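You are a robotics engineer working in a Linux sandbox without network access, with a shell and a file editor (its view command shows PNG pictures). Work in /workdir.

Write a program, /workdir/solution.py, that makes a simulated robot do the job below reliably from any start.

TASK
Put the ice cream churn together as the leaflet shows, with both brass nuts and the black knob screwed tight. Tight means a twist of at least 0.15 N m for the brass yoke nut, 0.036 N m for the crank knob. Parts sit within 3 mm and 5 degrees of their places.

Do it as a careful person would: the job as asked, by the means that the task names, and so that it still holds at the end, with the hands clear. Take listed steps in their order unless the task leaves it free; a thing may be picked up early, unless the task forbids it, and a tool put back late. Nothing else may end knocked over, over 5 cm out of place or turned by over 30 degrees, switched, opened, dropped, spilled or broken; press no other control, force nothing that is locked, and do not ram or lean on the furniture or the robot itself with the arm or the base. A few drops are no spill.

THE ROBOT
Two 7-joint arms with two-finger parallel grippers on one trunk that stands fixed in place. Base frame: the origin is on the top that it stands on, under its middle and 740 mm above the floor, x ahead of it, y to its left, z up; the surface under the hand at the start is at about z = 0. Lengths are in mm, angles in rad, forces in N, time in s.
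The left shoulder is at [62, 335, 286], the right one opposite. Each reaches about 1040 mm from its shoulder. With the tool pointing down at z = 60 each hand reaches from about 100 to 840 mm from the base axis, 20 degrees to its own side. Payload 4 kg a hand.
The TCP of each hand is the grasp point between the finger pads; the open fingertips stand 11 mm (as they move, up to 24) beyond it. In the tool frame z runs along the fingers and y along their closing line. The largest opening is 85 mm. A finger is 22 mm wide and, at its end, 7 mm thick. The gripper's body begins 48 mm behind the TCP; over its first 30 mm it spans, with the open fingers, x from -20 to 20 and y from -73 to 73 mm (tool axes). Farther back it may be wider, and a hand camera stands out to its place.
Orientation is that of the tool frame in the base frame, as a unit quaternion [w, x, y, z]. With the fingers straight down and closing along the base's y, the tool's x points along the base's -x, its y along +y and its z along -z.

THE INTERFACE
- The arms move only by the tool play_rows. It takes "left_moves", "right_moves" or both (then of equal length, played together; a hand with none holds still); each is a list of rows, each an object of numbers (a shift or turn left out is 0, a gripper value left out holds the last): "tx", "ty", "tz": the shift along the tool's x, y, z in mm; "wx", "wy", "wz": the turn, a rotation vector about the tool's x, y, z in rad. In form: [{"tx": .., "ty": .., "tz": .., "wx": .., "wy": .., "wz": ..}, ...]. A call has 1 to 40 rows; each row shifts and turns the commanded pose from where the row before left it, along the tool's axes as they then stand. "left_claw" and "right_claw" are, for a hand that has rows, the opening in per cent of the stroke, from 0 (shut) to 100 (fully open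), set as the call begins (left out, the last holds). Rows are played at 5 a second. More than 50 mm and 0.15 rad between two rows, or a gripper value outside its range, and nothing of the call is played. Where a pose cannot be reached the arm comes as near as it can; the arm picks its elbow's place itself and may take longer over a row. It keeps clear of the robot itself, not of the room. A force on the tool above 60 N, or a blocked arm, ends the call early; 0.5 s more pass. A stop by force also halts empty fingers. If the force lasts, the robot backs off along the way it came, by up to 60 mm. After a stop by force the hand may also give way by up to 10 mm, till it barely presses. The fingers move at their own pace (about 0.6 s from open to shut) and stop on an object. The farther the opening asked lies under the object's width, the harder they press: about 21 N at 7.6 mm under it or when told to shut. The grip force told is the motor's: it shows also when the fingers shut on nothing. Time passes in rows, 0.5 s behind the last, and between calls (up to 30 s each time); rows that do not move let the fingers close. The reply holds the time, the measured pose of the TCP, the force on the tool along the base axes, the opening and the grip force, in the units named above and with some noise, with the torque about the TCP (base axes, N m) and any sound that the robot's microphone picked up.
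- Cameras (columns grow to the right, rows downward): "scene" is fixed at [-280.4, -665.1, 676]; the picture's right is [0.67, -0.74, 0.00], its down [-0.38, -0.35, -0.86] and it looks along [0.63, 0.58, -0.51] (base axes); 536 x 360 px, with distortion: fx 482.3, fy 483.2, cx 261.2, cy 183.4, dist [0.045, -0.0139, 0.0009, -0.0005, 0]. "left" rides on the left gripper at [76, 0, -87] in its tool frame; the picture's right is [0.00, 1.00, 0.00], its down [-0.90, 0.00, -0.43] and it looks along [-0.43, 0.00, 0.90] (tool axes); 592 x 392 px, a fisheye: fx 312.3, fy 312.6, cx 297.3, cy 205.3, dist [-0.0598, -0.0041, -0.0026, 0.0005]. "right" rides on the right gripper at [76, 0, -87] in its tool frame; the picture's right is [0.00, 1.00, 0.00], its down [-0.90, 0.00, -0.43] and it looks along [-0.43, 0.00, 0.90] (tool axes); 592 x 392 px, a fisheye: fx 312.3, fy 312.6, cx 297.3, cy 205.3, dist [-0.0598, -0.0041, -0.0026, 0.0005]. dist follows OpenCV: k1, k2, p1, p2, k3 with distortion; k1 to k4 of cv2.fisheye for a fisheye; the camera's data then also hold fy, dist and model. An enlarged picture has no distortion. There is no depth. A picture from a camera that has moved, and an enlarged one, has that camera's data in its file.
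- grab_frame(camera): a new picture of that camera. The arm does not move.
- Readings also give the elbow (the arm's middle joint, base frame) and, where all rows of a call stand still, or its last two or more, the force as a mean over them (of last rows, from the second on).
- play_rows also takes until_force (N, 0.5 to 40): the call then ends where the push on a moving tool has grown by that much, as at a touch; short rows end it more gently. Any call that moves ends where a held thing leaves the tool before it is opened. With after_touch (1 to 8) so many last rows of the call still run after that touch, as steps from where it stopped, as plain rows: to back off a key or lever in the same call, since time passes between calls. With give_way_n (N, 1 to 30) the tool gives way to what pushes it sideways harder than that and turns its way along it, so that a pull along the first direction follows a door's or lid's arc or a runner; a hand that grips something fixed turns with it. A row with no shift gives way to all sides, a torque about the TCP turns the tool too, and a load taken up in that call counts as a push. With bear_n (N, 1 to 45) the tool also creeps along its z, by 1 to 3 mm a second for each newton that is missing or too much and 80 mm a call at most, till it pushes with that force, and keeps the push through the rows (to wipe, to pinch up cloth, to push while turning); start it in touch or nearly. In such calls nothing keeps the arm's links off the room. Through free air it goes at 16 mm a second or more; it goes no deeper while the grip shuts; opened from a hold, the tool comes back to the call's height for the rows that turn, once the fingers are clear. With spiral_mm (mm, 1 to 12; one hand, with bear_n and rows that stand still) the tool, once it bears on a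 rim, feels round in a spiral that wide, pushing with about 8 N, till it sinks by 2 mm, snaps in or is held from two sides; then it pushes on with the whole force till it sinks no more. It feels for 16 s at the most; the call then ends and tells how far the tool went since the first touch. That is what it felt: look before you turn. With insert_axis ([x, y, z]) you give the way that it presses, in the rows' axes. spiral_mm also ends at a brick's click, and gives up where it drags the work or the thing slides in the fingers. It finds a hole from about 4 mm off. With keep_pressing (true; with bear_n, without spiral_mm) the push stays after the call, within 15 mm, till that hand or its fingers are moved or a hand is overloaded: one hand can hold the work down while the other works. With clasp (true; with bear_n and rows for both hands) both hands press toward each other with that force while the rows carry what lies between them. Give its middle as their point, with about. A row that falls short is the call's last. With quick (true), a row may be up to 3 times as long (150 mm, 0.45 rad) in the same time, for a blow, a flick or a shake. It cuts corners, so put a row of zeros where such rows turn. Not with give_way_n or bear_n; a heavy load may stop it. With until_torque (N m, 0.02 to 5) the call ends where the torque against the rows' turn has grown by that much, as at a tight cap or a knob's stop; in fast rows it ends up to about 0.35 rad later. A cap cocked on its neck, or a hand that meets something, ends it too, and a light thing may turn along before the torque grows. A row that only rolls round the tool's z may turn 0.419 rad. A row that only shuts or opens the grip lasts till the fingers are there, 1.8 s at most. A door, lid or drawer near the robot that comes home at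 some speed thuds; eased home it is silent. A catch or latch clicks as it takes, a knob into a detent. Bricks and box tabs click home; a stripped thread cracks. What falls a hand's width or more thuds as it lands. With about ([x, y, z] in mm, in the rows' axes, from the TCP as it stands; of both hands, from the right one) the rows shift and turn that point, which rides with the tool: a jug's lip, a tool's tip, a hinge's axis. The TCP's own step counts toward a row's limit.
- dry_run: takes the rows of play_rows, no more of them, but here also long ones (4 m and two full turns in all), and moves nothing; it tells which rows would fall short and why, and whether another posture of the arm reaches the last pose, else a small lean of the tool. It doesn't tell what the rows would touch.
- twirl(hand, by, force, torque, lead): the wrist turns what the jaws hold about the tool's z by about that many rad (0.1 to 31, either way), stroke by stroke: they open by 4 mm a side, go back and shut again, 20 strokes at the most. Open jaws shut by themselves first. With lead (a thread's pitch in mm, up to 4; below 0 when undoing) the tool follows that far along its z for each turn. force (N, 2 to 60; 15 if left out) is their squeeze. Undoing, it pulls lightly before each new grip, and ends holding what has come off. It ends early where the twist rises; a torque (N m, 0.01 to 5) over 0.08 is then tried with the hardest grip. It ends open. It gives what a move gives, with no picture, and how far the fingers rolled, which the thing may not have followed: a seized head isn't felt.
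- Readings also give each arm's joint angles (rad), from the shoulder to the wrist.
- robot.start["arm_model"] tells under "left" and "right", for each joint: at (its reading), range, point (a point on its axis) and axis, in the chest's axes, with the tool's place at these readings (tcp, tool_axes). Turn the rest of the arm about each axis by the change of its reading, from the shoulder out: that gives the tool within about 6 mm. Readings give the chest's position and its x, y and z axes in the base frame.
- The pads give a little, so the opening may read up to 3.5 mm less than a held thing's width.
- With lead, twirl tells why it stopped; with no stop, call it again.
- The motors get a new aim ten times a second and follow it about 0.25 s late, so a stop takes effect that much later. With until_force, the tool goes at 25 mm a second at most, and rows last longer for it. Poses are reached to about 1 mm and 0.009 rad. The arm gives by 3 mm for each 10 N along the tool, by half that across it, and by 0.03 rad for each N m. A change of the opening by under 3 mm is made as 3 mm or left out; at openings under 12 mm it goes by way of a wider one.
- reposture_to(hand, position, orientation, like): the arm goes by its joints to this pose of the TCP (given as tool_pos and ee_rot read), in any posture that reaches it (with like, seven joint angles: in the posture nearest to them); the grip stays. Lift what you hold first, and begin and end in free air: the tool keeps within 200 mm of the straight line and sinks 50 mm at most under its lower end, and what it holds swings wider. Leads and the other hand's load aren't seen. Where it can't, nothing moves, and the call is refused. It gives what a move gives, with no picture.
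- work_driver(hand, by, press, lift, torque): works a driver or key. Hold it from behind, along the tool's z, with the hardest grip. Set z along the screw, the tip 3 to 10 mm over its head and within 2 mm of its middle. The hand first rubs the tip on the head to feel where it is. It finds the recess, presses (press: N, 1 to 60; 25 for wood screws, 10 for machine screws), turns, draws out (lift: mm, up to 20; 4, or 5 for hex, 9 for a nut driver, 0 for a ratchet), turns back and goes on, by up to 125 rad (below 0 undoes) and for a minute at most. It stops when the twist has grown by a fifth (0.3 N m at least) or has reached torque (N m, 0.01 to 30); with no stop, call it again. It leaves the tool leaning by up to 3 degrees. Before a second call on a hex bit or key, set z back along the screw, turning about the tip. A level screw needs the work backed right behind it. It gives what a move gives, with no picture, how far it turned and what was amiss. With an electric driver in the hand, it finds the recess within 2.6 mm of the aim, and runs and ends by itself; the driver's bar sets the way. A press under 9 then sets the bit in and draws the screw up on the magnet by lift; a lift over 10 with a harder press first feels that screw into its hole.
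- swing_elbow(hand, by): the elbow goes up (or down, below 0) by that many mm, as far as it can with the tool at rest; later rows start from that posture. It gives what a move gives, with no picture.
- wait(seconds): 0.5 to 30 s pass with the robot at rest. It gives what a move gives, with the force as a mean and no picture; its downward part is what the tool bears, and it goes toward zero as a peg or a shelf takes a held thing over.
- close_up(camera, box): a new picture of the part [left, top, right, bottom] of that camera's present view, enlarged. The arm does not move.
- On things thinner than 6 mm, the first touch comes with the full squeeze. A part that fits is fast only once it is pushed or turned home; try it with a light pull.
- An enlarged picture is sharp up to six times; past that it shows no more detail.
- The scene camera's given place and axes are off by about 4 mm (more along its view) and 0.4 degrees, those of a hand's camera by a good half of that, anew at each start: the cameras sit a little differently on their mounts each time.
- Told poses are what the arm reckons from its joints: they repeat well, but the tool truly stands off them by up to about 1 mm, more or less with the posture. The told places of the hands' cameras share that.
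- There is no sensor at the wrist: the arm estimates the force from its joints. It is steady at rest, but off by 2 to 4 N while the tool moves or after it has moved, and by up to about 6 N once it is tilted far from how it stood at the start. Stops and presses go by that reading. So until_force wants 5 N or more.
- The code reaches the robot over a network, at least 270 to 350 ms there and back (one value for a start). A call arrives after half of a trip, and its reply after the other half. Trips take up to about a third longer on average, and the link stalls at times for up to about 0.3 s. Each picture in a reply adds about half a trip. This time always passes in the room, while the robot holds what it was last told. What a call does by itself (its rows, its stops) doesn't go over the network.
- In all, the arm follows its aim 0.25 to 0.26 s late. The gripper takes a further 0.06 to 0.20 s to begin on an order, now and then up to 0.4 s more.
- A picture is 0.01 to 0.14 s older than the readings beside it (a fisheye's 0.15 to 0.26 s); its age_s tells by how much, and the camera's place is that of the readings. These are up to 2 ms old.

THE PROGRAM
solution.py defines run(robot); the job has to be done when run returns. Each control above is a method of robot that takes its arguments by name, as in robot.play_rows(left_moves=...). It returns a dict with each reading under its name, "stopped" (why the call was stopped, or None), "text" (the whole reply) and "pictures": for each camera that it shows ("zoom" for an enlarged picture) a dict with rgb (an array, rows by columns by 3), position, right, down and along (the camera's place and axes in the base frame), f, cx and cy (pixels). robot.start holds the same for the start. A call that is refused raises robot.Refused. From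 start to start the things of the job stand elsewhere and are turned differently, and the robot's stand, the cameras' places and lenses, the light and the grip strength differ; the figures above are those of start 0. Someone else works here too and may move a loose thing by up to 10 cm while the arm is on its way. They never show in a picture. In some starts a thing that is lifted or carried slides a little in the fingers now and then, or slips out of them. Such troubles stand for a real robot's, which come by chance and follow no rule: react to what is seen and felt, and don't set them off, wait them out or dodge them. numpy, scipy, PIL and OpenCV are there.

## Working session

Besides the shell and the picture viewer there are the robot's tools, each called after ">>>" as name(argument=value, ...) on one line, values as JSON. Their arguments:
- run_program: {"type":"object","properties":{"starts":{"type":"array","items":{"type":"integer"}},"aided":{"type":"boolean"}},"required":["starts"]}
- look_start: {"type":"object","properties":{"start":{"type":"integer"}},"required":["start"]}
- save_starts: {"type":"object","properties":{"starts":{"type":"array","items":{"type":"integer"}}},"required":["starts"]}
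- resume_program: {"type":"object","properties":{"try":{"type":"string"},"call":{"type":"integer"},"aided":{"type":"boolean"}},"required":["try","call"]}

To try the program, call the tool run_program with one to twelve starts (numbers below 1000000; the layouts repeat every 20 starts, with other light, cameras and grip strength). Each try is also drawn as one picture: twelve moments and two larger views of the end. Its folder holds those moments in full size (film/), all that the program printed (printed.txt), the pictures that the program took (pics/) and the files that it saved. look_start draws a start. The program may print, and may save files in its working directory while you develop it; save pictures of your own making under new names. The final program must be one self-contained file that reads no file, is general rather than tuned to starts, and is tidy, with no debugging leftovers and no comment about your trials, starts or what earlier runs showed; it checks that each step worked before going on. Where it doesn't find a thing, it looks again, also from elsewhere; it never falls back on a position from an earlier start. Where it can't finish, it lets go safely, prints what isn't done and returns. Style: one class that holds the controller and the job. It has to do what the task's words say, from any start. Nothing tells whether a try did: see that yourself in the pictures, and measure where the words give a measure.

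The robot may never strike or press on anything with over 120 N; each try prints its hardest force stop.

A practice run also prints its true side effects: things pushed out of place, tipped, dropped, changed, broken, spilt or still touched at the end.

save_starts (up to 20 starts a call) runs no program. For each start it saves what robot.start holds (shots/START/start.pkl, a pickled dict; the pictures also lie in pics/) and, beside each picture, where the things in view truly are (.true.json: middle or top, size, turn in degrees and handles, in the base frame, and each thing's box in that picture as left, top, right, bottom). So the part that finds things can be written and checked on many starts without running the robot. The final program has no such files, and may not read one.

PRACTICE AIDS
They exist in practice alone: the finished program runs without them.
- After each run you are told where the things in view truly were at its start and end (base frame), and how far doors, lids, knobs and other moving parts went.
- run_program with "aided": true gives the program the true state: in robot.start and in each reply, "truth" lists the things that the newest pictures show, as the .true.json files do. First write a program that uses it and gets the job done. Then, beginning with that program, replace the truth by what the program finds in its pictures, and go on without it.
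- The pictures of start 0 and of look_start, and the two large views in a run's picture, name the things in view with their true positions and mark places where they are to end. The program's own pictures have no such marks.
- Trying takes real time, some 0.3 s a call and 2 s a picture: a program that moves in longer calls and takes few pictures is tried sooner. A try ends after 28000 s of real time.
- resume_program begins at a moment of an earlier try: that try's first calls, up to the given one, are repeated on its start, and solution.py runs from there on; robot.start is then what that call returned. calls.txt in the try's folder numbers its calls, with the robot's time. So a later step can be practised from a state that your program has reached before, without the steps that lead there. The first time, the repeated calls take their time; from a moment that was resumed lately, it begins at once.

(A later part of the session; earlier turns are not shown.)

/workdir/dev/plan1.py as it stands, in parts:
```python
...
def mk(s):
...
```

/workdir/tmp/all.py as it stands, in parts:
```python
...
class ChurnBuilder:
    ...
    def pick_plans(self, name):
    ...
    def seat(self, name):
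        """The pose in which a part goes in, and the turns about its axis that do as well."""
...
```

```bash
cd /workdir; sed -n 1,420p src/f_job.py
```

```text
# ---------------------------------------------------------------- the job

ORDER = ("can", "dasher", "cover", "yoke", *NUTS, "crank", "knob")

# For each part: the height of its foot when it is put in place, and when it first meets the churn.
SEATS = {"can": (14, 144), "dasher": (18, 144), "cover": (116, 183), "yoke": (124, 164),
         NUTS[0]: (136, 144), NUTS[1]: (136, 144), "crank": (159, 183), "knob": (175.3, 183)}
SCREWED_DOWN = {NUTS[0]: 129.5, NUTS[1]: 129.5, "knob": 171.2}
LEVEL_DOUBT = (0.003, 0.003, 0.1, 3, 3, 0.7)


class ChurnBuilder:
    """Drives the robot and does the job. A step that goes wrong raises RuntimeError and is tried anew."""

    def __init__(self, robot):
        self.robot, self.state = robot, robot.start
        self.arms, self.aim, self.cameras = {}, {}, {}
        for hand in HANDS:
            picture = robot.start["pictures"][hand]
            self.arms[hand] = arm_layout(robot.start["arm_model"][hand], robot.start["chest position"])
            self.aim[hand] = self.tool(hand)
            self.cameras[hand] = Record(lens=make_view(picture, None), offset=np.eye(4),
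                                        mount=inverse(self.tool(hand)) @ told_pose(picture))
        self.things = catalogue()
        self.pillars = robot_shape([arm.shoulder for arm in self.arms.values()]).cloud
        self.stud, self.stud_sides = stud_shape(), {}
        self.mounted, self.tight = [], []
        self.load = self.holder = None
        self.parked = set()
        self.surveys = 0

    # ------------------------------------------------------------ the arms

    def call(self, name, **arguments):
        reply = getattr(self.robot, name)(**arguments)
        if "clock" in reply:
            self.state = reply
        return reply

    def tool(self, hand):
        w, x, y, z = self.state[hand + "_ee_rot"]
        return frame(*Rotation.from_quat([x, y, z, w]).as_matrix().T, self.state[hand + "_tool_pos"])

    def opening(self, hand):
        return self.state[hand + "_gripper_width"]

    def carries(self, hand):
        return self.load is not None and self.load.hand == hand

    def free_hands(self):
        return [hand for hand in HANDS if not self.carries(hand) and hand != self.holder]

    def play(self, hand, rows, goal, opening=None, **options):
        """Plays rows that lead to the goal. Tells whether a touch ended them."""
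        if opening is not None:
            options[hand + "_claw"] = float(np.clip(100 * opening / WIDE_OPEN, 0, 100))
        self.parked.discard(hand)
        for first in range(0, len(rows), 40):
            reply = self.call("play_rows", **{hand + "_moves": rows[first:first + 40]}, **options)
            short = "out of reach" in reply["text"]
            if reply["stopped"] or short:
                break
        self.aim[hand] = self.tool(hand) if reply["stopped"] or short or "bear_n" in options else goal
        self.check_load(hand, reply["stopped"])
        if short or reply["stopped"] and not options.keys() & {"until_force", "bear_n"}:
            raise RuntimeError(f"the {hand} arm stopped short: {reply['stopped'] or 'out of reach'}")
        return bool(reply["stopped"])

    def check_load(self, hand, stopped):
        if self.carries(hand):
            if stopped:
                self.call("wait", seconds=0.5)
            if self.opening(hand) < self.load.site.width - 5:
                name, self.load = self.load.name, None
                raise RuntimeError(f"the {name} slipped out of the fingers")

    def move(self, hand, *goals, step=45, **options):
        """Goes in straight lines through the goals."""
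        poses = [self.aim[hand]]
        for goal in goals:
            poses += between(poses[-1], goal, step)
        return self.play(hand, rows_through(poses), poses[-1], **options)

    def roll(self, hand, angle, **options):
        count = int(abs(angle) / 0.41) + 1
        self.play(hand, [{"wz": float(angle / count)}] * count, self.aim[hand] @ turn(Z * angle), **options)

    def set_fingers(self, hand, opening):
        self.move(hand, self.aim[hand], opening=opening)

    def feel_down(self, hand, *goals):
        """Goes slowly through the goals, on a way that should be free."""
        if self.move(hand, *goals, until_force=12):
            self.move(hand, shift(0, 0, 8) @ self.aim[hand])
            raise RuntimeError(f"the {hand} hand met something on its way")

    def others(self, *skipped):
        """The things whose places are known, but for the boards and those skipped."""
        return [(item.body, item.pose, 0.5) for name, item in self.things.items()
                if item.pose is not None and name not in (*BOARDS, *skipped)]

    def scene(self, *skipped, extra=()):
        cloud = np.vstack([self.pillars, *extra, *(apply(pose, body.cloud) for body, pose, _ in self.others(*skipped))])
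        boards = [self.things[name].pose for name in BOARDS if self.things[name].pose is not None]
        return Record(cloud=cloud, tree=cKDTree(cloud), boards=boards)

    def cargo(self, name, held):
        cloud = self.things[name].body.cloud
        return apply(held, cloud[::len(cloud) // 400 + 1])

    def effort(self, hand, tools):
        """What it costs a hand to go to each of these poses."""
        tools = np.asarray(tools)
        swing = np.array([angle_between(self.aim[hand], tool) for tool in tools])
        far = np.abs(tools[:, 1, 3] - self.arms[hand].shoulder[1]) / 400
        return strain(self.arms[hand], tools) + 0.15 * swing + far + 0.7 * (hand in self.parked)

    def dry_run(self, hand, poses):
        return self.call("dry_run", **{hand + "_moves": rows_through([self.aim[hand], *poses])})["text"]

    def travel(self, hand, goal, then=(), opening=None):
        """Takes a hand up, across and down to the goal, if from there it can go on through `then`."""
        scene, start = self.scene(), self.aim[hand]
        load = self.cargo(self.load.name, self.load.held) if self.carries(hand) else None
        width = self.opening(hand) if opening is None else opening
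        rise = way_up(scene, start, self.opening(hand), load)[1]
        room, sink = way_up(scene, goal, width, load)
        if room < -1:
            return False

        def ends(level):
            return [shift(way * max(0, level - lowest(pose, width, load))) @ pose
                    for way, pose in ((rise, start), (sink, goal))]

        routes = []
        for long_way in (False, True):
            for level in CEILING + np.arange(0, 200, 25):
                up, down = ends(level)
                across = between(up, down, long_way=long_way)
                if all(lowest(pose, width, load) > CEILING - 5 and clearance(scene, pose, width, load) > 3
                       for pose in across):
                    roll = sum(row["wz"] for row in rows_through([up, *across]))
                    wrist = self.state[hand + "_joint angles"][6] + self.arms[hand].senses[6] * roll
                    routes.append((max(abs(wrist), 2) + 0.1 * abs(roll), up, across))
                    break
        verdict = ""
        for _, up, across in sorted(routes, key=lambda route: route[0]):
            verdict = self.dry_run(hand, [up, *across[2:-1:3], across[-1], goal, *then])
            if "would fall short" not in verdict:
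                self.lift(hand, up)
                self.move(hand, *across, opening=opening)
                break
        else:
            if "no clear posture" in verdict or not self.swing(hand, *ends(CEILING + 120), [goal, *then]):
                return False
            self.move(hand, ends(CEILING)[1], opening=opening)
        if norm(self.aim[hand][:3, 3] - goal[:3, 3]) > 0.1:
            self.feel_down(hand, goal)
        return True

    def lift(self, hand, goal):
        if norm(self.aim[hand][:3, 3] - goal[:3, 3]) > 0.1:
            self.move(hand, goal, step=25)

    def swing(self, hand, up, over, then):
        """Takes a hand from one high pose to another by its joints, into a posture that suits `then`."""
        if "would fall short" in self.dry_run(hand, [up]):
            return False
        self.lift(hand, up)
        joints, room = postures(self.arms[hand], [over, *then])
        smooth = np.abs(np.diff(joints, axis=0)).max((0, 2)) < 3
        change = np.abs(joints[0] - self.state[hand + "_joint angles"]).sum(-1)
        like = joints[0, (0.1 * change - 4 * np.minimum(room.min(0), 0.5) - 100 * smooth).argmin()]
        x, y, z, w = Rotation.from_matrix(over[:3, :3]).as_quat().tolist()
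        try:
            self.call("reposture_to", hand=hand, position=over[:3, 3].tolist(), orientation=[w, x, y, z],
                      like=like.tolist())
        except self.robot.Refused:
            return False
        self.aim[hand] = self.tool(hand)
        self.check_load(hand, self.state["stopped"])
        return norm(self.aim[hand][:3, 3] - over[:3, 3]) < 5 and "would fall short" not in self.dry_run(hand, then)

    def park(self, hand):
        """Takes a hand out of the way, to its own side."""
        if hand in self.parked or hand == self.holder:
            return
        side = np.sign(self.arms[hand].shoulder[1])
        for place, yaw in product(((300, 560, 390), (420, 520, 420)), (-150, 150, 90, -90)):
            goal = pointing_down(np.multiply(place, (1, side, 1)), side * yaw * DEG)
            if self.travel(hand, goal, opening=None if self.carries(hand) else WIDE_OPEN):
                self.parked.add(hand)
                return
        raise RuntimeError(f"the {hand} hand finds no way aside")

    def reach_first(self, plans, tries=10):
        """Travels to the goal of the first plan that works out, with the other hand out of the way."""
        failed = []
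        for _, plan in plans:
            if any(plan.hand == other.hand and angle_between(plan.goal, other.goal) < 0.4
                   and norm(plan.goal[:3, 3] - other.goal[:3, 3]) < 50 for other in failed):
                continue
            self.park(HANDS[plan.hand == HANDS[0]])
            if self.travel(plan.hand, plan.goal, plan.then, plan.opening):
                return plan
            failed.append(plan)
            if len(failed) == tries:
                break
        return None

    # ------------------------------------------------------------ looking

    def picture(self, hand, centre, radius=None, settle=True):
        """A hand camera's enlarged view of a ball, or a wide one round its centre."""
        if settle:
            self.call("wait", seconds=0.5)
        camera, tool = self.cameras[hand], self.tool(hand)
        camera.lens.pose = tool @ camera.mount @ camera.offset
        size = np.array(camera.lens.image.shape[1::-1])
        half = 135
        if radius is not None:
            span = np.arcsin(min(1, radius / norm(centre - camera.lens.pose[:3, 3])))
            half = np.clip(camera.lens.focal[0] * span, 50, 170)
        middle = np.clip(project(camera.lens, np.array([centre], float))[0], half, size - half)
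        box = [int(edge) for edge in (*(middle - half), *(middle + half))]
        picture = self.call("close_up", camera=hand, box=box)["pictures"]["zoom"]
        fingers = hand_shape(hand_boxes(self.opening(hand))[:5])
        view = make_view(picture, told_pose(picture) @ camera.offset, [(fingers, tool, 0.5)])
        view.told, view.hand = told_pose(picture), hand
        return view

    def face(self, eye, target, hands=None, yaws=range(0, 360, 30)):
        """Brings the camera of a free hand to the eye point, facing the target. Gives that hand."""
        scene, options = self.scene(), []
        sight = unit(np.subtract(target, eye))
        for hand in hands or self.free_hands():
            for yaw, pitch in product(yaws, (-15, 0, 15, 30, 45)):
                tool = pointing_down((0, 0, 0), yaw * DEG, pitch * DEG)
                x, y, z = sight @ tool[:3, :3]
                ahead, aside = np.arctan2(-x, z) / DEG, np.arcsin(y) / DEG
                if 0 < ahead < 33 and abs(aside) < 20:
                    tool[:3, 3] = eye - apply(tool, self.cameras[hand].mount[:3, 3])
                    cost = (abs(ahead - 16) + abs(aside)) / 35 + abs(pitch) / 60 + self.effort(hand, [tool])[0]
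                    options.append((cost, Record(hand=hand, goal=tool, then=(), opening=WIDE_OPEN)))
        plans = cheapest_first(options, lambda plan: crowding(clearance(scene, plan.goal, WIDE_OPEN) - 5))
        plan = self.reach_first(plans, 4)
        return plan and plan.hand

    def survey(self):
        """Wide views of the whole table, from other places each time."""
        rows = ((300, 440), (480, 230), (350, 560))[self.surveys % 3]
        self.surveys += 1
        views = []
        for k, y in enumerate(range(-380, 541, 80)):
            spot = np.array([rows[k % 2], y, 0.0])
            if hand := self.face(spot + 448 * Z, spot):
                views.append(self.picture(hand, spot))
        if len(views) < 2:
            raise RuntimeError("the hands cannot get a view of the table")
        return views

    def set_up(self):
        """Finds the pail, learns from it how the cameras sit, and finds everything else."""
        views = self.survey()
        self.take_stock(views, ("pail", "leaflet"))
        pail = self.things["pail"]
        if pail.pose is None:
            raise RuntimeError("the pail is not to be seen")
        for hand in sorted(HANDS, key=self.parked.__contains__):
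            centre, round_views = apply(pail.pose, (0, 0, 100)), []
            for yaw in (45, 135, 225, 315):
                if self.face(centre - 76 * compass(yaw * DEG) + 265 * Z, centre, [hand], [yaw]):
                    round_views.append(self.picture(hand, centre, 115))
            pose, offset = calibrate(pail.body, pail.pose, round_views)
            if len(round_views) < 3 or agreement(pail.body, pose, round_views)[0] < 0.6:
                raise RuntimeError("the pail is not where it was")
            pail.pose, self.cameras[hand].offset = pose, offset
        for view in views:
            view.pose = view.told @ self.cameras[view.hand].offset
        self.things["leaflet"].pose = None
        self.take_stock(views, list(self.things)[1:])

    def loose_things(self):
        return [name for name in self.things if name not in self.mounted and not (self.load and self.load.name == name)]

    def note(self, name, pose):
        """Notes a thing's pose. What is mounted goes along with a pail that has moved."""
        item = self.things[name]
        if name == "pail" and item.pose is not None:
            if pose is None:
                return
            pose = pose @ turn(Z * np.pi * round(heading(inverse(pose) @ item.pose) / np.pi))
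            step = pose @ inverse(item.pose)
            if norm(apply(step, item.pose[:3, 3]) - item.pose[:3, 3]) + 90 * abs(heading(step)) > 3:
                for part in self.mounted:
                    self.things[part].pose = step @ self.things[part].pose
        item.pose = pose

    def still_there(self, name, views):
        """Whether the views leave no doubt that a thing is where it was, or hardly show that place."""
        item, others = self.things[name], self.others(name)
        views = [view for view in views if in_picture(view, project(view, apply(item.pose, [item.body.centre])), 30)[0]
                 and len(visible_edges(item.body, item.pose, view, others)) > 25]
        if len(views) < 2:
            return True
        pose = fit(item.body, item.pose, views, (0.05, 0.05, 0.1, 3, 3, 2) if item.grips else LEVEL_DOUBT, others)
        if agreement(item.body, pose, views, others)[0] < 0.3:
            return False
        if name == "pail":
            self.note(name, upright(pose[:3, 3] * (1, 1, 0), heading(pose)))
        return True

    def take_stock(self, views, names):
        """Searches the views for those of the things that are not where they were. Gives these."""
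        gone = [name for name in names if self.things[name].pose is None or not self.still_there(name, views)]
        volume = edge_volume(views) if gone else None
        for name in gone:
            self.note(name, None)
        for name in gone:
            others = self.others(name, *(self.mounted if name == "pail" else ()))
            if name in BOARDS:
                others += [(board.body, board.pose, 0.5) for board in map(self.things.get, BOARDS)
                           if board.pose is not None]
            pose, score = search(volume, views, self.things[name], others)
            self.note(name, pose if score > 0.48 else None)
        return gone

    def look_round(self, name):
        """Close and wide views of a thing from three sides."""
        item, others = self.things[name], self.others(name)
        centre, close, wide = apply(item.pose, item.body.centre), [], []
        top = centre + Z * (apply(item.pose, item.body.corners)[:, 2].max() - centre[2])
        for side in (90, 180, 270, 0, 135, 315, 225, 45):
            eye = centre + 75 * compass(side * DEG) + Z * max(345 - centre[2], 2.2 * item.body.radius)
            if any(hidden(body.solids, apply(inverse(pose), [top]), apply(inverse(pose), eye), 0)[0]
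                   for body, pose, _ in others if name not in self.mounted):
                continue
            if hand := self.face(eye, centre):
                close.append(self.picture(hand, centre, item.body.radius + 12))
                wide.append(self.picture(hand, centre, settle=False))
            if len(close) == 3:
                break
        return close, wide

    def inspect(self, name):
        """Measures a thing's pose from close by, and sees whether its neighbours are still there.
        Tells whether it was where it was thought to be."""
        item = self.things[name]
        close, wide = self.look_round(name)
        if len(close) < 2:
            raise RuntimeError(f"the hands cannot get a view of the {name}")
        neighbours = [other for other in self.loose_things() if other != name and self.things[other].pose is not None
                      and (other == "pail" or self.things[other].grips)]
        if not all([self.still_there(other, wide) for other in neighbours]):
            self.take_stock(self.survey(), self.loose_things())
            return False
        pose, score = self.measure(name, close)
        if score > 0.38:
            self.note(name, pose)
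            return True
        item.ruled_out = [item.pose]
        if name in self.mounted:
            self.mounted.remove(name)
        item.pose = None
        self.take_stock(wide, [name])
        return False

    def measure(self, name, views):
        """A part's pose in the views and how well it fits them; level if that fits as well."""
        item, others = self.things[name], self.others(name)
        spins = range(0, 360, 15) if name == "crank" and name in self.mounted else (0,)
        poses = [fit(item.body, item.pose @ turn(Z * spin * DEG), views, (0.15, 0.15, 0.15, 4, 4, 4), others)
                 for spin in spins]
        score, pose = max(((agreement(item.body, pose, views, others)[0], pose) for pose in poses),
                          key=lambda entry: entry[0])
        if abs(pose[2, 2]) > 0.97:
            axis = np.cross(pose[:3, 2], Z) * np.sign(pose[2, 2])
            level = turn(unit(axis) * np.arcsin(norm(axis)), apply(pose, item.body.centre)) @ pose
            level = fit(item.body, level, views, (0.002, 0.002, 0.1, 3, 3, 3), others)
            if agreement(item.body, level, views, others)[0] > score - 0.02:
                pose = level
        foot = apply(pose, item.body.corners)[:, 2].min()
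        floor = BOARD_TOP if foot > BOARD_TOP / 2 + 1 else 0
        if abs(foot - floor) < 4 and name not in self.mounted:
            pose = shift(0, 0, floor - foot) @ pose
        return pose, score

    def locate(self, name):
        """Makes sure where a part is, searching the table for it if need be."""
        item = self.things[name]
        for _ in range(4):
            if item.pose is None:
                self.take_stock(self.survey(), self.loose_things())
            if item.pose is not None and self.inspect(name):
                item.ruled_out = []
                return
        raise RuntimeError(f"the {name} is not to be found")

    def look_in_hand(self):
        """Measures how the load sits in the fingers. Gives how far it is from what was thought, in mm."""
        load, body = self.load, self.things[self.load.name].body
        before = self.tool(load.hand) @ load.held
        view = self.picture(load.hand, apply(before, body.centre), body.radius + 8)
        tool, others = self.tool(load.hand), self.others()
        before = tool @ load.held
        closing, axis = tool[:3, 1], before[:3, 2]
        across = unit(np.cross(closing, axis))
        pads = frame(across, closing, np.cross(across, closing), apply(tool, Z * (fingertip(load.site.width) - 8)))
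        doubt = doubt_about(pads, (0.012, 0.08, 0.1, 2, 0.4, 2), apply(before, body.centre))
        slides = [(0, 0, 0, 0), *product((-4, 4), (-8, -3, 3), (0,), (0,)),
                  *product((0,), (-5, 0), (-0.4, -0.25, -0.12, 0.12, 0.25, 0.4), (0,)), (0, 0, 0, 0.15), (0, 0, 0, -0.15)]
        best, best_score = before, 0.0
        for x, z, pitch, spin in slides:
            start = pads @ shift(x, 0, z) @ turn((0, pitch, spin)) @ inverse(pads) @ before
            pose = fit(body, start, [view], doubt, others, (2, 1.2, 0.7, 0.4, 0.25, 0.25))
            score = agreement(body, pose, [view], others)[0]
            if score > best_score + 0.03:
                best, best_score = pose, score
            if best_score > 0.62:
                break
```

```bash
cd /workdir; sed -n 421,800p src/f_job.py; cat dev/plan1.py dev/env.py
```

```text
        load.held = inverse(tool) @ best
        return norm(apply(best, body.corners) - apply(before, body.corners)).max()

    # ------------------------------------------------------------ taking and putting

    def pick(self, name):
        """Takes hold of a part. Tells whether it can be mounted in that grip."""
        item = self.things[name]
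        plan = self.reach_first(self.pick_plans(name))
        if plan is None:
            raise RuntimeError(f"no hand can get at the {name}")
        hand, others = plan.hand, self.others(name)
        view = self.picture(hand, apply(item.pose, item.body.centre), item.body.radius + 8)
        pose = fit(item.body, item.pose, [view], (0.01, 0.01, 0.05, 2, 2, 0.4), others)
        if agreement(item.body, pose, [view], others)[0] < 0.3:
            raise RuntimeError(f"the {name} is no longer where it was")
        self.move(hand, pose @ plan.grasp.tool @ shift(0, 0, -RUN_UP + 8))
        self.feel_down(hand, pose @ plan.grasp.tool)
        self.set_fingers(hand, 0)
        if not -4.5 < self.opening(hand) - plan.grasp.site.width < 3:
            self.let_go(hand, plan.opening)
            raise RuntimeError(f"the fingers did not shut on the {name} as they should")
        self.load = Record(hand=hand, name=name, site=plan.grasp.site, held=inverse(plan.grasp.tool))
        item.pose = None
        if name in self.mounted:
            self.mounted.remove(name)
        return plan.direct

    def pick_plans(self, name):
        item, scene, target = self.things[name], self.scene(name), self.scene(name)
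        found, options = list(grasps(item)), []
        tools = [item.pose @ grasp.tool for _, grasp in found]
        for hand in HANDS if found else ():
            for (cost, grasp), tool, effort in zip(found, tools, self.effort(hand, tools)):
                for direct, spare in product((True, False), (SPARE, SPARE / 2)):
                    if not direct or grasp.site.last and abs(grasp.pitch) < 31 * DEG:
                        plan = Record(hand=hand, grasp=grasp, direct=direct, opening=grasp.site.width + spare,
                                      goal=tool @ shift(0, 0, -RUN_UP), then=[tool])
                        detour = 2 * abs(grasp.pitch) if direct else 4
                        options.append((cost + effort + detour + (spare < SPARE), plan))

        def further_cost(plan):
            grasp, tool = plan.grasp, plan.then[0]
            room = min(clearance(scene, tool, plan.opening), clearance(scene, plan.goal, plan.opening),
                       clearance(scene, tool, grasp.site.width))
            if room < 0 or not fits_fingers(item.body, grasp.site, grasp.tool):
                return np.inf
            held = inverse(grasp.tool)
            if plan.direct:
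                onward = self.seat_plans(plan.hand, name, grasp.site, held, target)
                return crowding(room) + next(onward, (np.inf,))[0]
            stands = [cost for cost, pose in set_down_poses(item.body, held)
                      if lowest(pose @ grasp.tool, grasp.site.width) > 2]
            return crowding(room) + 1 + min(stands, default=np.inf)

        return cheapest_first(options, further_cost)

    def let_go(self, hand, opening):
        """Opens the fingers and draws them back."""
        if self.carries(hand):
            self.things[self.load.name].pose = self.tool(hand) @ self.load.held
            self.load = None
        self.set_fingers(hand, opening)
        self.move(hand, self.aim[hand] @ shift(0, 0, -RUN_UP), step=20)

    def set_down(self):
        """Stands the load on a free spot, upright if this grip allows, so that it can be taken anew."""
        load, item, scene = self.load, self.things[self.load.name], self.scene()
        hand, opening = load.hand, load.site.width + SPARE
        spots = np.array(list(product(range(220, 461, 40), range(-440, 481, 40), (0.0,))))
        footprint = np.vstack([circle(radius, 0, sides=12) for radius in (1, 16, min(item.body.radius, 50) + 5)])
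        floors = ground(scene.boards, spots[:, None] + footprint)
        room = cKDTree(scene.cloud[:, :2]).query(spots[:, :2])[0]
        free = (np.ptp(floors, axis=1) == 0) & (room > 60)
        options = []
        for cost, pose in set_down_poses(item.body, load.held):
            for spot, floor, gap in zip(spots[free], floors[free, 0], room[free]):
                spot = spot + Z * floor
                again = min(strain(arm, [pointing_down(spot + 40 * Z, np.pi)])[0] for arm in self.arms.values())
                tools = [upright(spot, yaw * DEG) @ pose @ inverse(load.held) for yaw in range(0, 360, 30)]
                handy = max(0, 130 - gap) / 40 + again + norm(spot[:2] - self.aim[hand][:2, 3]) / 400
                options += [(cost + handy + effort, Record(hand=hand, goal=shift(0, 0, 25) @ tool, opening=None,
                                                           then=[tool, tool @ shift(0, 0, -RUN_UP)]))
                            for tool, effort in zip(tools, self.effort(hand, tools))]
        cargo = self.cargo(load.name, load.held)
        plan = self.reach_first(cheapest_first(options, lambda plan: crowding(min(
            clearance(scene, plan.goal, opening, cargo), *(clearance(scene, tool, opening) for tool in plan.then)) - 10)))
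        if plan is None:
            raise RuntimeError(f"there is no place to put the {load.name} down")
        wanted = plan.then[0] @ load.held
        self.look_in_hand()
        tool = wanted @ inverse(load.held)
        self.move(hand, shift(0, 0, 15) @ tool)
        self.move(hand, shift(0, 0, -6) @ tool, until_force=5)
        self.let_go(hand, opening)
        item.pose = wanted

    def seat(self, name):
        """The pose in which a part goes in, and the turns about its axis that do as well."""
        pail, height = self.things["pail"].pose, SEATS[name][0]
        turns = np.arange(0, 360, {"yoke": 180, "crank": 90}.get(name, 15)) * DEG
        if name in NUTS:
            return pail @ shift(self.stud_sides[name] * STUD_X, 0, height), turns
        if name in ("can", "yoke"):
            return pail @ shift(0, 0, height), turns
        support = self.things["can" if name in ("dasher", "cover") else "dasher"].pose
        place = apply(support, Z * (108 if name in ("dasher", "cover") else DASHER_TOP - 8))
        return upright((*place[:2], height), heading(support)), turns

    def seat_plans(self, hand, name, site, held, scene):
        seat, turns = self.seat(name)
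        tools = [seat @ turn(Z * angle) @ inverse(held) for angle in turns]
        hover = shift(0, 0, SEATS[name][1] + 20 - SEATS[name][0])
        costs = self.effort(hand, tools) + strain(self.arms[hand], [hover @ tool for tool in tools])
        cargo, opening = self.cargo(name, held), site.width + SPARE
        options = [(cost, Record(hand=hand, goal=hover @ tool, opening=None, turn=angle,
                                 then=[hover @ tool @ shift(0, 45, 0), hover @ tool @ shift(0, -45, 0), tool]))
                   for cost, tool, angle in zip(costs, tools, turns)]
        return cheapest_first(options, lambda plan: crowding(min(
            *(clearance(scene, pose, site.width, cargo) for pose in plan.then[:2]),
            *(clearance(scene, plan.then[2] @ shift(0, 0, back), opening) for back in (0, -RUN_UP)))))

    def sight_seat(self, name):
        """Measures, past the load, what it goes on to. Gives its seat and where it first engages."""
        hand, hover = self.load.hand, self.aim[self.load.hand]
        supports = {"can": ["pail"], "dasher": ["can"], "cover": ["can", "dasher"], "yoke": ["pail", "dasher"],
                    "crank": ["dasher"], "knob": ["dasher"]}.get(name, [])
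        height, radius = {"can": (110, 115), "dasher": (122, 60), "cover": (150, 55), "yoke": (135, 115),
                          "crank": (170, 24), "knob": (175, 24)}.get(name, (138, 24))
        centre, views = np.array([*self.seat(name)[0][:2, 3], height]), []
        for side in (45, -45):
            self.move(hand, hover @ shift(0, side, 0))
            views.append(self.picture(hand, centre, radius))
            views[-1].blockers.append((self.things[name].body, self.tool(hand) @ self.load.held, 1.5))
        self.move(hand, hover)
        scores = []
        for support in supports:
            item, others = self.things[support], self.others(support)
            starts = [item.pose @ turn(Z * spin * DEG) for spin in ((0, 22, -22, 45) if name == "crank" else (0,))]
            doubt = (0.01, 0.01, 0.2, 3, 3, 0.7) if support == "dasher" else LEVEL_DOUBT
            poses = [fit(item.body, start, views, doubt, others) for start in starts]
            score, pose = max(((agreement(item.body, pose, views, others)[0], pose) for pose in poses),
                              key=lambda entry: entry[0])
            scores.append(score)
            if score > 0.3:
                self.note(support, pose)
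        seat = self.seat(name)[0]
        if name in NUTS:
            others = self.others("pail")
            stud = fit(self.stud, upright(seat[:3, 3] * (1, 1, 0)), views, (0.002, 0.002, 0.01, 2, 2, 1), others)
            scores.append(agreement(self.stud, stud, views, others)[0])
            seat[:2, 3] = apply(stud, Z * STUD_TOP)[:2]
        if scores[0] < 0.3:
            self.take_stock(self.survey(), self.loose_things())
            raise RuntimeError(f"the place for the {name} is not where it was")
        entry = apply(self.things["dasher"].pose, Z * DASHER_TOP) if name in ("cover", "yoke") else seat[:3, 3]
        return seat, entry

    def insert(self, name):
        """Brings the load to its seat on the churn and lets go of it there."""
        load = self.load
        plan = self.reach_first(self.seat_plans(load.hand, name, load.site, load.held, self.scene()))
        if plan is None:
            self.set_down()
            raise RuntimeError(f"the {name} cannot be mounted in this grip")
        hand, (height, meets) = load.hand, SEATS[name]
        seat, entry = self.sight_seat(name)
        seat = seat @ turn(Z * plan.turn)

        def tool_at(place, z):
            return upright((*place[:2], z), heading(seat)) @ inverse(load.held)

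        for _ in range(3):
            change = self.look_in_hand()
            self.move(hand, tool_at(entry, meets + 16))
            if change < 4:
                break
        touched = self.move(hand, tool_at(entry, meets - 6), tool_at(seat[:3, 3], (height + meets) / 2 + 3 * (meets - height > 20)),
                            tool_at(seat[:3, 3], height - 6), until_force=7)
        if touched and self.load_height() > height + 3:
            down = (-Z @ self.aim[hand][:3, :3]).tolist()
            self.play(hand, [{}] * 2, None, bear_n=6, spiral_mm=3, insert_axis=down)
            if self.load_height() > height + 3:
                self.move(hand, shift(0, 0, height - 6 - self.load_height()) @ self.aim[hand], until_force=7)
        if not touched or abs(self.load_height() - height) > 3.5:
            self.lift(hand, shift(0, 0, meets + 20 - self.load_height()) @ self.aim[hand])
            raise RuntimeError(f"the {name} did not go home")
        self.let_go(hand, load.site.width + SPARE)
        self.things[name].pose = seat
        self.mounted.append(name)

    def load_height(self):
        return (self.tool(self.load.hand) @ self.load.held)[2, 3]

    def in_place(self, name):
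        """Whether a part, as last measured, sits where it belongs."""
        pose = inverse(self.things["pail"].pose) @ self.things[name].pose
        off = norm(pose[:2, 3] - (self.stud_sides.get(name, 0) * STUD_X, 0))
        low, high = SCREWED_DOWN.get(name, SEATS[name][0]), SEATS[name][0]
        slack, slant = {"can": (2.2, 3), "dasher": (5, 4), "yoke": (3, 3)}.get(name, (4, 10))
        return off < slack and lean(pose) < slant * DEG and low - 3.5 < pose[2, 3] < high + 3.5

    def mount(self, name):
        """One attempt to get a part into its place; it ends with the part seen there."""
        for _ in range(5):
            if self.load is None:
                self.locate(name)
                if name in NUTS and name not in self.stud_sides:
                    nearer = np.sign(apply(inverse(self.things["pail"].pose), self.things[name].pose[:3, 3])[0])
                    self.stud_sides[name] = -sum(self.stud_sides.values()) or nearer
                if self.in_place(name):
                    if name not in self.mounted:
                        self.mounted.append(name)
                    return
                if not self.pick(name):
                    self.set_down()
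                    continue
            self.insert(name)
        raise RuntimeError(f"the {name} does not stay in its place")

    # ------------------------------------------------------------ screwing

    def stand_over(self, place, yaws, sweeps, opening, scene, hands=HANDS):
        """Brings a hand upright to the place, at a yaw from which it can roll through one of the sweeps."""
        options = []
        for hand, yaw, (rank, sweep) in product(hands, yaws, enumerate(sweeps)):
            tool = pointing_down(place, yaw)
            arc = [tool @ turn(Z * angle) for angle in np.linspace(0, sweep, int(abs(sweep) / 0.6) + 2)[1:]]
            joints, room = postures(self.arms[hand], [tool, *arc])
            smooth = np.abs(np.diff(joints, axis=0)).max((0, 2)) < 3
            cost = self.effort(hand, [tool])[0] + 4 * max(0, 0.45 - (room.min(0) * smooth).max()) + 2 * rank
            options.append((cost, Record(hand=hand, goal=tool, then=arc, opening=opening, sweep=sweep)))
        plan = self.reach_first(cheapest_first(options, lambda plan: crowding(
            min(clearance(scene, tool, opening) for tool in (plan.goal, *plan.then)))), 16)
        if plan is None:
            raise RuntimeError("no hand has room to turn there")
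        return plan

    def spin_down(self, name, angle):
        """Runs a nut down its stud by twisting shut fingertips on its top: the yoke leaves no room to grip and turn."""
        top = apply(self.things[name].pose, 17 * Z)
        plan = self.stand_over(top + Z * (fingertip(0) + 6), np.arange(0, 360, 30) * DEG, (4.7, 3.1, 1.6), 0, self.scene(name))
        start = plan.goal
        for _ in range(round(angle / plan.sweep)):
            if not self.move(plan.hand, shift(0, 0, -13) @ start, until_force=5):
                raise RuntimeError(f"the fingertips missed the {name}")
            start = shift(0, 0, self.aim[plan.hand][2, 3] + 4 - start[2, 3]) @ start
            self.roll(plan.hand, plan.sweep, bear_n=6)
            self.move(plan.hand, start @ turn(Z * plan.sweep))
            self.roll(plan.hand, -plan.sweep)
        self.things[name].pose[2, 3] = np.clip(start[2, 3] - 4 - fingertip(0) - 17, SCREWED_DOWN[name], SEATS[name][0])

    def twist(self, hand, **arguments):
        """Turns what is between the fingers. Tells whether it resisted with the torque asked almost at once."""
        text = self.call("twirl", hand=hand, **arguments)["text"]
        self.aim[hand] = self.tool(hand)
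        rolled = float(text.split("fingers rolled:")[1].split()[0])
        return "rose to the torque" in text and abs(rolled) < 0.3

    def tighten_nut(self, name):
        item = self.things[name]
        for angle in (47, 14, 14, 14):
            self.spin_down(name, angle)
            place = apply(item.pose, Z * (5 + fingertip(27)))
            yaws = heading(self.things["pail"].pose) + np.array([15, 195]) * DEG
            plan = self.stand_over(place, yaws, (0.65,), 38, self.scene(name, "yoke", "pail"))
            for _ in range(4):
                self.move(plan.hand, plan.goal)
                if self.twist(plan.hand, by=0.5, torque=0.25, lead=1):
                    self.move(plan.hand, plan.goal)
                    self.let_go(plan.hand, 38)
                    return
            self.let_go(plan.hand, 38)
        raise RuntimeError(f"the {name} does not come tight")

    def holder_plans(self, axis):
        """Ways to lay shut fingers in the handle's path, from the side, clear of a hand that turns the knob."""
        turner = hand_shape(hand_boxes(36), 12).cloud
        swept = [apply(pointing_down(axis + 36 * Z, yaw * DEG), turner) for yaw in range(0, 360, 20)]
        scene, options = self.scene(extra=swept), []
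        for hand, side, slope, way in product(HANDS, np.arange(0, 360, 15) * DEG, (15, 25), (1, -1)):
            inward, along = -unit(compass(side) + np.tan(slope * DEG) * Z), way * np.cross(Z, compass(side))
            path = np.array([*axis[:2], 187]) + CRANK_REACH * compass(side)
            tool = frame(np.cross(along, inward), along, inward, path - (fingertip(0) - 10) * inward)
            plan = Record(hand=hand, goal=tool @ shift(0, 0, -RUN_UP), then=[tool], opening=0)
            options.append((self.effort(hand, [tool])[0], plan))
        return cheapest_first(options, lambda plan: crowding(
            min(clearance(scene, tool, 0) for tool in (plan.goal, *plan.then))))

    def tighten_knob(self):
        """One hand stops the crank's handle while the other screws the knob down."""
        knob = self.things["knob"].pose[:3, 3]
        stop = self.reach_first(self.holder_plans(knob), 16)
        if stop is None:
            raise RuntimeError("no hand can stop the crank")
        self.feel_down(stop.hand, stop.then[0])
        self.holder = stop.hand
        try:
            plan = self.stand_over(knob + Z * (12 + fingertip(26)), np.arange(0, 360, 30) * DEG, (2.0,), 36,
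                                   self.scene("knob"), self.free_hands())
            tight = False
            for _ in range(6):
                if tight := self.twist(plan.hand, by=25, torque=0.15, lead=0.8):
                    break
            self.let_go(plan.hand, 36)
            self.park(plan.hand)
        finally:
            self.holder = None
        self.let_go(stop.hand, 0)
        if not tight:
            raise RuntimeError("the knob does not come tight")

    def tighten(self, name):
        """One attempt to screw a nut or the knob tight; it ends with the part seen screwed down."""
        self.mount(name)
        if name in NUTS:
            self.tighten_nut(name)
        else:
            self.tighten_knob()
        self.things[name].pose[2, 3] = SCREWED_DOWN[name]
        self.locate(name)
        if not self.in_place(name) or self.things[name].pose[2, 3] > SCREWED_DOWN[name] + 2.5:
            raise RuntimeError(f"the {name} is not down on its seat")

    def set_crank(self):
        """Turns the crank by its knob till it stands across the yoke, as in the leaflet."""
        for _ in range(5):
            self.locate("crank")
            crank, knob = self.things["crank"], self.things["knob"].pose[:3, 3]
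            angle = wrap(heading(crank.pose) - heading(self.things["pail"].pose) - np.pi / 2 - 1.2, np.pi) + 1.2
            if abs(angle) < 2 * DEG:
                return
            plan = self.stand_over(knob + Z * (14 + fingertip(26)), np.arange(0, 360, 30) * DEG, (angle,), 34,
                                   self.scene("knob", "crank"))
            self.set_fingers(plan.hand, 0)
            self.roll(plan.hand, angle)
            crank.pose = crank.pose @ turn(-Z * angle)
            self.let_go(plan.hand, 34)
        raise RuntimeError("the crank does not stay across the yoke")

    # ------------------------------------------------------------ the whole

    def persist(self, step, *arguments, attempts=5):
        """Tries a step till it works. Tells whether it did."""
        for attempt in range(attempts):
            try:
                if attempt % 2 == 0 and attempt and self.load is not None:
                    self.set_down()
                step(*arguments)
                return True
            except (RuntimeError, self.robot.Refused) as trouble:
                print(f"Setback: {trouble}.")
        return False

    def clear_hands(self):
        if self.load is not None:
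            self.set_down()
        for hand in HANDS:
            self.park(hand)

    def build(self):
        steps = [("find the parts", self.set_up, ())]
        for name in ORDER:
            screwed = name in SCREWED_DOWN
            steps.append((f"{'screw on' if screwed else 'mount'} the {name}", self.tighten if screwed else self.mount, (name,)))
        steps.append(("set the crank across the yoke", self.set_crank, ()))
        while steps and self.persist(steps[0][1], *steps[0][2]):
            print(f"Done: {steps.pop(0)[0]}.")
        self.persist(self.clear_hands, attempts=3)
        print("Not done: " + "; ".join(step[0] for step in steps) + "." if steps else "The churn is put together.")


def run(robot):
    ChurnBuilder(robot).build()
exec(open('/workdir/dev/env.py').read())
class R: pass
def mk(s):
    r=R(); r.start=pickle.load(open(f'shots/{s}/start.pkl','rb')); b=ChurnBuilder(r)
    for n,p in pickle.load(open(f'tmp/poses{s}.pkl','rb')).items():
        t=b.things[n]
        if t.grips:
            if n in NUTS: p=upright(p[:3,3])
            if n=='can' and lean(p)>1 and p[0,2]<0: p=p@turn(X*np.pi,(0,0,54))
            foot=apply(p,t.body.corners)[:,2].min(); p=shift(0,0,(9 if foot>5.5 else 0)-foot)@p
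        t.pose=p
    b.stud_sides={NUTS[0]:1,NUTS[1]:-1}
    return b
if __name__=='__main__':
  for s in sys.argv[1].split(','):
    b=mk(int(s)); out=[]
    for n in ORDER:
        t0=time.time(); c,p=next(b.pick_plans(n),(np.inf,None)); P=b.things[n].pose
        if p is None: out.append(f'{n} NONE {time.time()-t0:.0f}s')
        else: out.append(f"{n} {c:.1f}{p.hand[0]}"+(f" p{p.grasp.pitch/DEG:.0f}" if abs(p.grasp.pitch)>.01 else '')+('' if p.direct else f' STAGE el{np.arcsin(-p.goal[2,2])/DEG:.0f}')+(' narrow' if p.opening-p.grasp.site.width<10 else '')+(f' {time.time()-t0:.0f}s' if time.time()-t0>3 else '')+(f" tip{apply(p.grasp.tool,Z*fingertip(p.grasp.site.width))[2]:.1f}" if s=='0' else ''))
        b.things[n].pose=b.seat(n)[0]; b.mounted.append(n)
        if n in NUTS: b.things[n].pose[2,3]=129.5
    c,p=next(b.holder_plans(b.things['knob'].pose[:3,3]),(np.inf,None))
    print(s,'; '.join(out),'| holder %.1f'%c,p and (p.hand,p.goal[:3,2].round(1),p.goal[2,0].round(1)))
import pickle,glob,sys,time,json,os
exec(compile(''.join(open(_f).read() for _f in sorted(glob.glob('/workdir/src/*.py'))),'/workdir/tmp/all.py','exec'))
open('/workdir/tmp/all.py','w').write(''.join(open(_f).read() for _f in sorted(glob.glob('/workdir/src/*.py'))))
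exec(open('/workdir/dev/vis.py').read())
np.set_printoptions(precision=2,suppress=True,linewidth=170)
```

```bash
cd /workdir; cat > dev/prof1.py <<'E'
import sys
sys.argv=['x']
__name__='m'
exec(open('/workdir/dev/plan1.py').read())
import cProfile,pstats,signal
def h(*a): raise KeyboardInterrupt
signal.signal(signal.SIGALRM,h)
b=mk(0)
for n in ORDER:
    pr=cProfile.Profile(); t0=time.time(); signal.alarm(15)
    try:
        pr.enable(); c,p=next(b.pick_plans(n),(np.inf,None)); pr.disable()
    except KeyboardInterrupt:
        pr.disable(); c=None
    signal.alarm(0)
    print(n,c,time.time()-t0,flush=True)
    if time.time()-t0>3: pstats.Stats(pr).sort_stats('cumtime').print_stats(9)
    b.things[n].pose=b.seat(n)[0]; b.mounted.append(n)
E
timeout 200 python3 -u dev/prof1.py 2>&1 | grep -v '^$' | cut -c1-150 | head -80
```

```text
can None 15.041002035140991
         1632311 function calls (1631567 primitive calls) in 15.001 seconds
   Ordered by: cumulative time
   List reduced from 137 to 9 due to restriction <9>
   ncalls  tottime  percall  cumtime  percall filename:lineno(function)
    253/1    0.001    0.000   14.395   14.395 {built-in method builtins.next}
    493/1    0.056    0.000   14.395   14.395 /workdir/tmp/all.py:820(cheapest_first)
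      252    0.006    0.000   14.352    0.057 /workdir/tmp/all.py:1346(further_cost)
     5347    2.851    0.001   12.939    0.002 /workdir/tmp/all.py:775(clearance)
     1148    0.018    0.000   11.684    0.010 /workdir/tmp/all.py:1423(<lambda>)
     3442    0.023    0.000    7.980    0.002 /workdir/tmp/all.py:1425(<genexpr>)
    81621    6.664    0.000    6.664    0.000 {method 'reduce' of 'numpy.ufunc' objects}
     6103    1.494    0.000    6.425    0.001 /workdir/tmp/all.py:740(box_gaps)
     3444    0.006    0.000    3.683    0.001 /workdir/tmp/all.py:1424(<genexpr>)
dasher None 15.044822931289673
         1814962 function calls (1814120 primitive calls) in 15.000 seconds
   Ordered by: cumulative time
   List reduced from 138 to 9 due to restriction <9>
   ncalls  tottime  percall  cumtime  percall filename:lineno(function)
    287/1    0.001    0.000   14.385   14.385 {built-in method builtins.next}
    557/1    0.064    0.000   14.385   14.385 /workdir/tmp/all.py:820(cheapest_first)
      286    0.007    0.000   14.337    0.050 /workdir/tmp/all.py:1346(further_cost)
     7153    3.912    0.001   12.754    0.002 /workdir/tmp/all.py:775(clearance)
     1574    0.022    0.000   11.870    0.008 /workdir/tmp/all.py:1423(<lambda>)
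     4720    0.024    0.000    6.734    0.001 /workdir/tmp/all.py:1425(<genexpr>)
    95272    5.506    0.000    5.506    0.000 {method 'reduce' of 'numpy.ufunc' objects}
     4722    0.008    0.000    5.109    0.001 /workdir/tmp/all.py:1424(<genexpr>)
     8011    0.980    0.000    4.063    0.001 /workdir/tmp/all.py:740(box_gaps)
cover None 15.015849828720093
         1495711 function calls (1495710 primitive calls) in 15.000 seconds
   Ordered by: cumulative time
   List reduced from 121 to 9 due to restriction <9>
   ncalls  tottime  percall  cumtime  percall filename:lineno(function)
     4402    0.073    0.000   29.363    0.007 /workdir/tmp/all.py:1346(further_cost)
        1    0.000    0.000   14.717   14.717 /workdir/tmp/all.py:820(cheapest_first)
    13205    2.790    0.000   13.080    0.001 /workdir/tmp/all.py:775(clearance)
   110970    6.430    0.000    6.430    0.000 {method 'reduce' of 'numpy.ufunc' objects}
    10385    1.364    0.000    4.902    0.000 /workdir/tmp/all.py:740(box_gaps)
    35074    0.017    0.000    3.267    0.000 {method 'all' of 'numpy.ndarray' objects}
    10371    0.007    0.000    2.214    0.000 {method 'max' of 'numpy.ndarray' objects}
yoke 1.3215966986879826 0.8040153980255127
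first nut 2.4897402109571436 7.887562990188599
         635175 function calls (635103 primitive calls) in 7.863 seconds
   Ordered by: cumulative time
   List reduced from 134 to 9 due to restriction <9>
   ncalls  tottime  percall  cumtime  percall filename:lineno(function)
     25/1    0.000    0.000    7.566    7.566 {built-in method builtins.next}
     50/2    0.025    0.000    7.566    3.783 /workdir/tmp/all.py:820(cheapest_first)
     1521    0.010    0.000    7.532    0.005 /workdir/tmp/all.py:1346(further_cost)
     4851    0.795    0.000    7.437    0.002 /workdir/tmp/all.py:775(clearance)
     2049    1.024    0.000    4.799    0.002 /workdir/tmp/all.py:740(box_gaps)
    38528    4.380    0.000    4.380    0.000 {method 'reduce' of 'numpy.ufunc' objects}
     2099    0.002    0.000    2.533    0.001 {method 'max' of 'numpy.ndarray' objects}
     2349    0.005    0.000    1.166    0.000 /workdir/tmp/all.py:57(norm)
second nut 2.778246002282677 10.115728616714478
         1177211 function calls (1176821 primitive calls) in 10.094 seconds
   Ordered by: cumulative time
   List reduced from 136 to 9 due to restriction <9>
   ncalls  tottime  percall  cumtime  percall filename:lineno(function)
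    131/1    0.000    0.000    9.808    9.808 {built-in method builtins.next}
    262/2    0.041    0.000    9.808    4.904 /workdir/tmp/all.py:820(cheapest_first)
     2543    0.018    0.000    9.755    0.004 /workdir/tmp/all.py:1346(further_cost)
     9189    1.866    0.000    9.257    0.001 /workdir/tmp/all.py:775(clearance)
      390    0.006    0.000    4.078    0.010 /workdir/tmp/all.py:1423(<lambda>)
    73051    4.024    0.000    4.024    0.000 {method 'reduce' of 'numpy.ufunc' objects}
     4897    0.865    0.000    3.236    0.001 /workdir/tmp/all.py:740(box_gaps)
     1170    0.007    0.000    2.075    0.002 /workdir/tmp/all.py:1425(<genexpr>)
     1170    0.002    0.000    1.996    0.002 /workdir/tmp/all.py:1424(<genexpr>)
crank 10.693316454994456 6.5462212562561035
         675520 function calls in 6.542 seconds
   Ordered by: cumulative time
   List reduced from 124 to 9 due to restriction <9>
   ncalls  tottime  percall  cumtime  percall filename:lineno(function)
        2    0.017    0.008    6.339    3.170 /workdir/tmp/all.py:820(cheapest_first)
        1    0.000    0.000    6.339    6.339 {built-in method builtins.next}
     2844    0.017    0.000    6.309    0.002 /workdir/tmp/all.py:1346(further_cost)
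     8532    0.946    0.000    6.257    0.001 /workdir/tmp/all.py:775(clearance)
```

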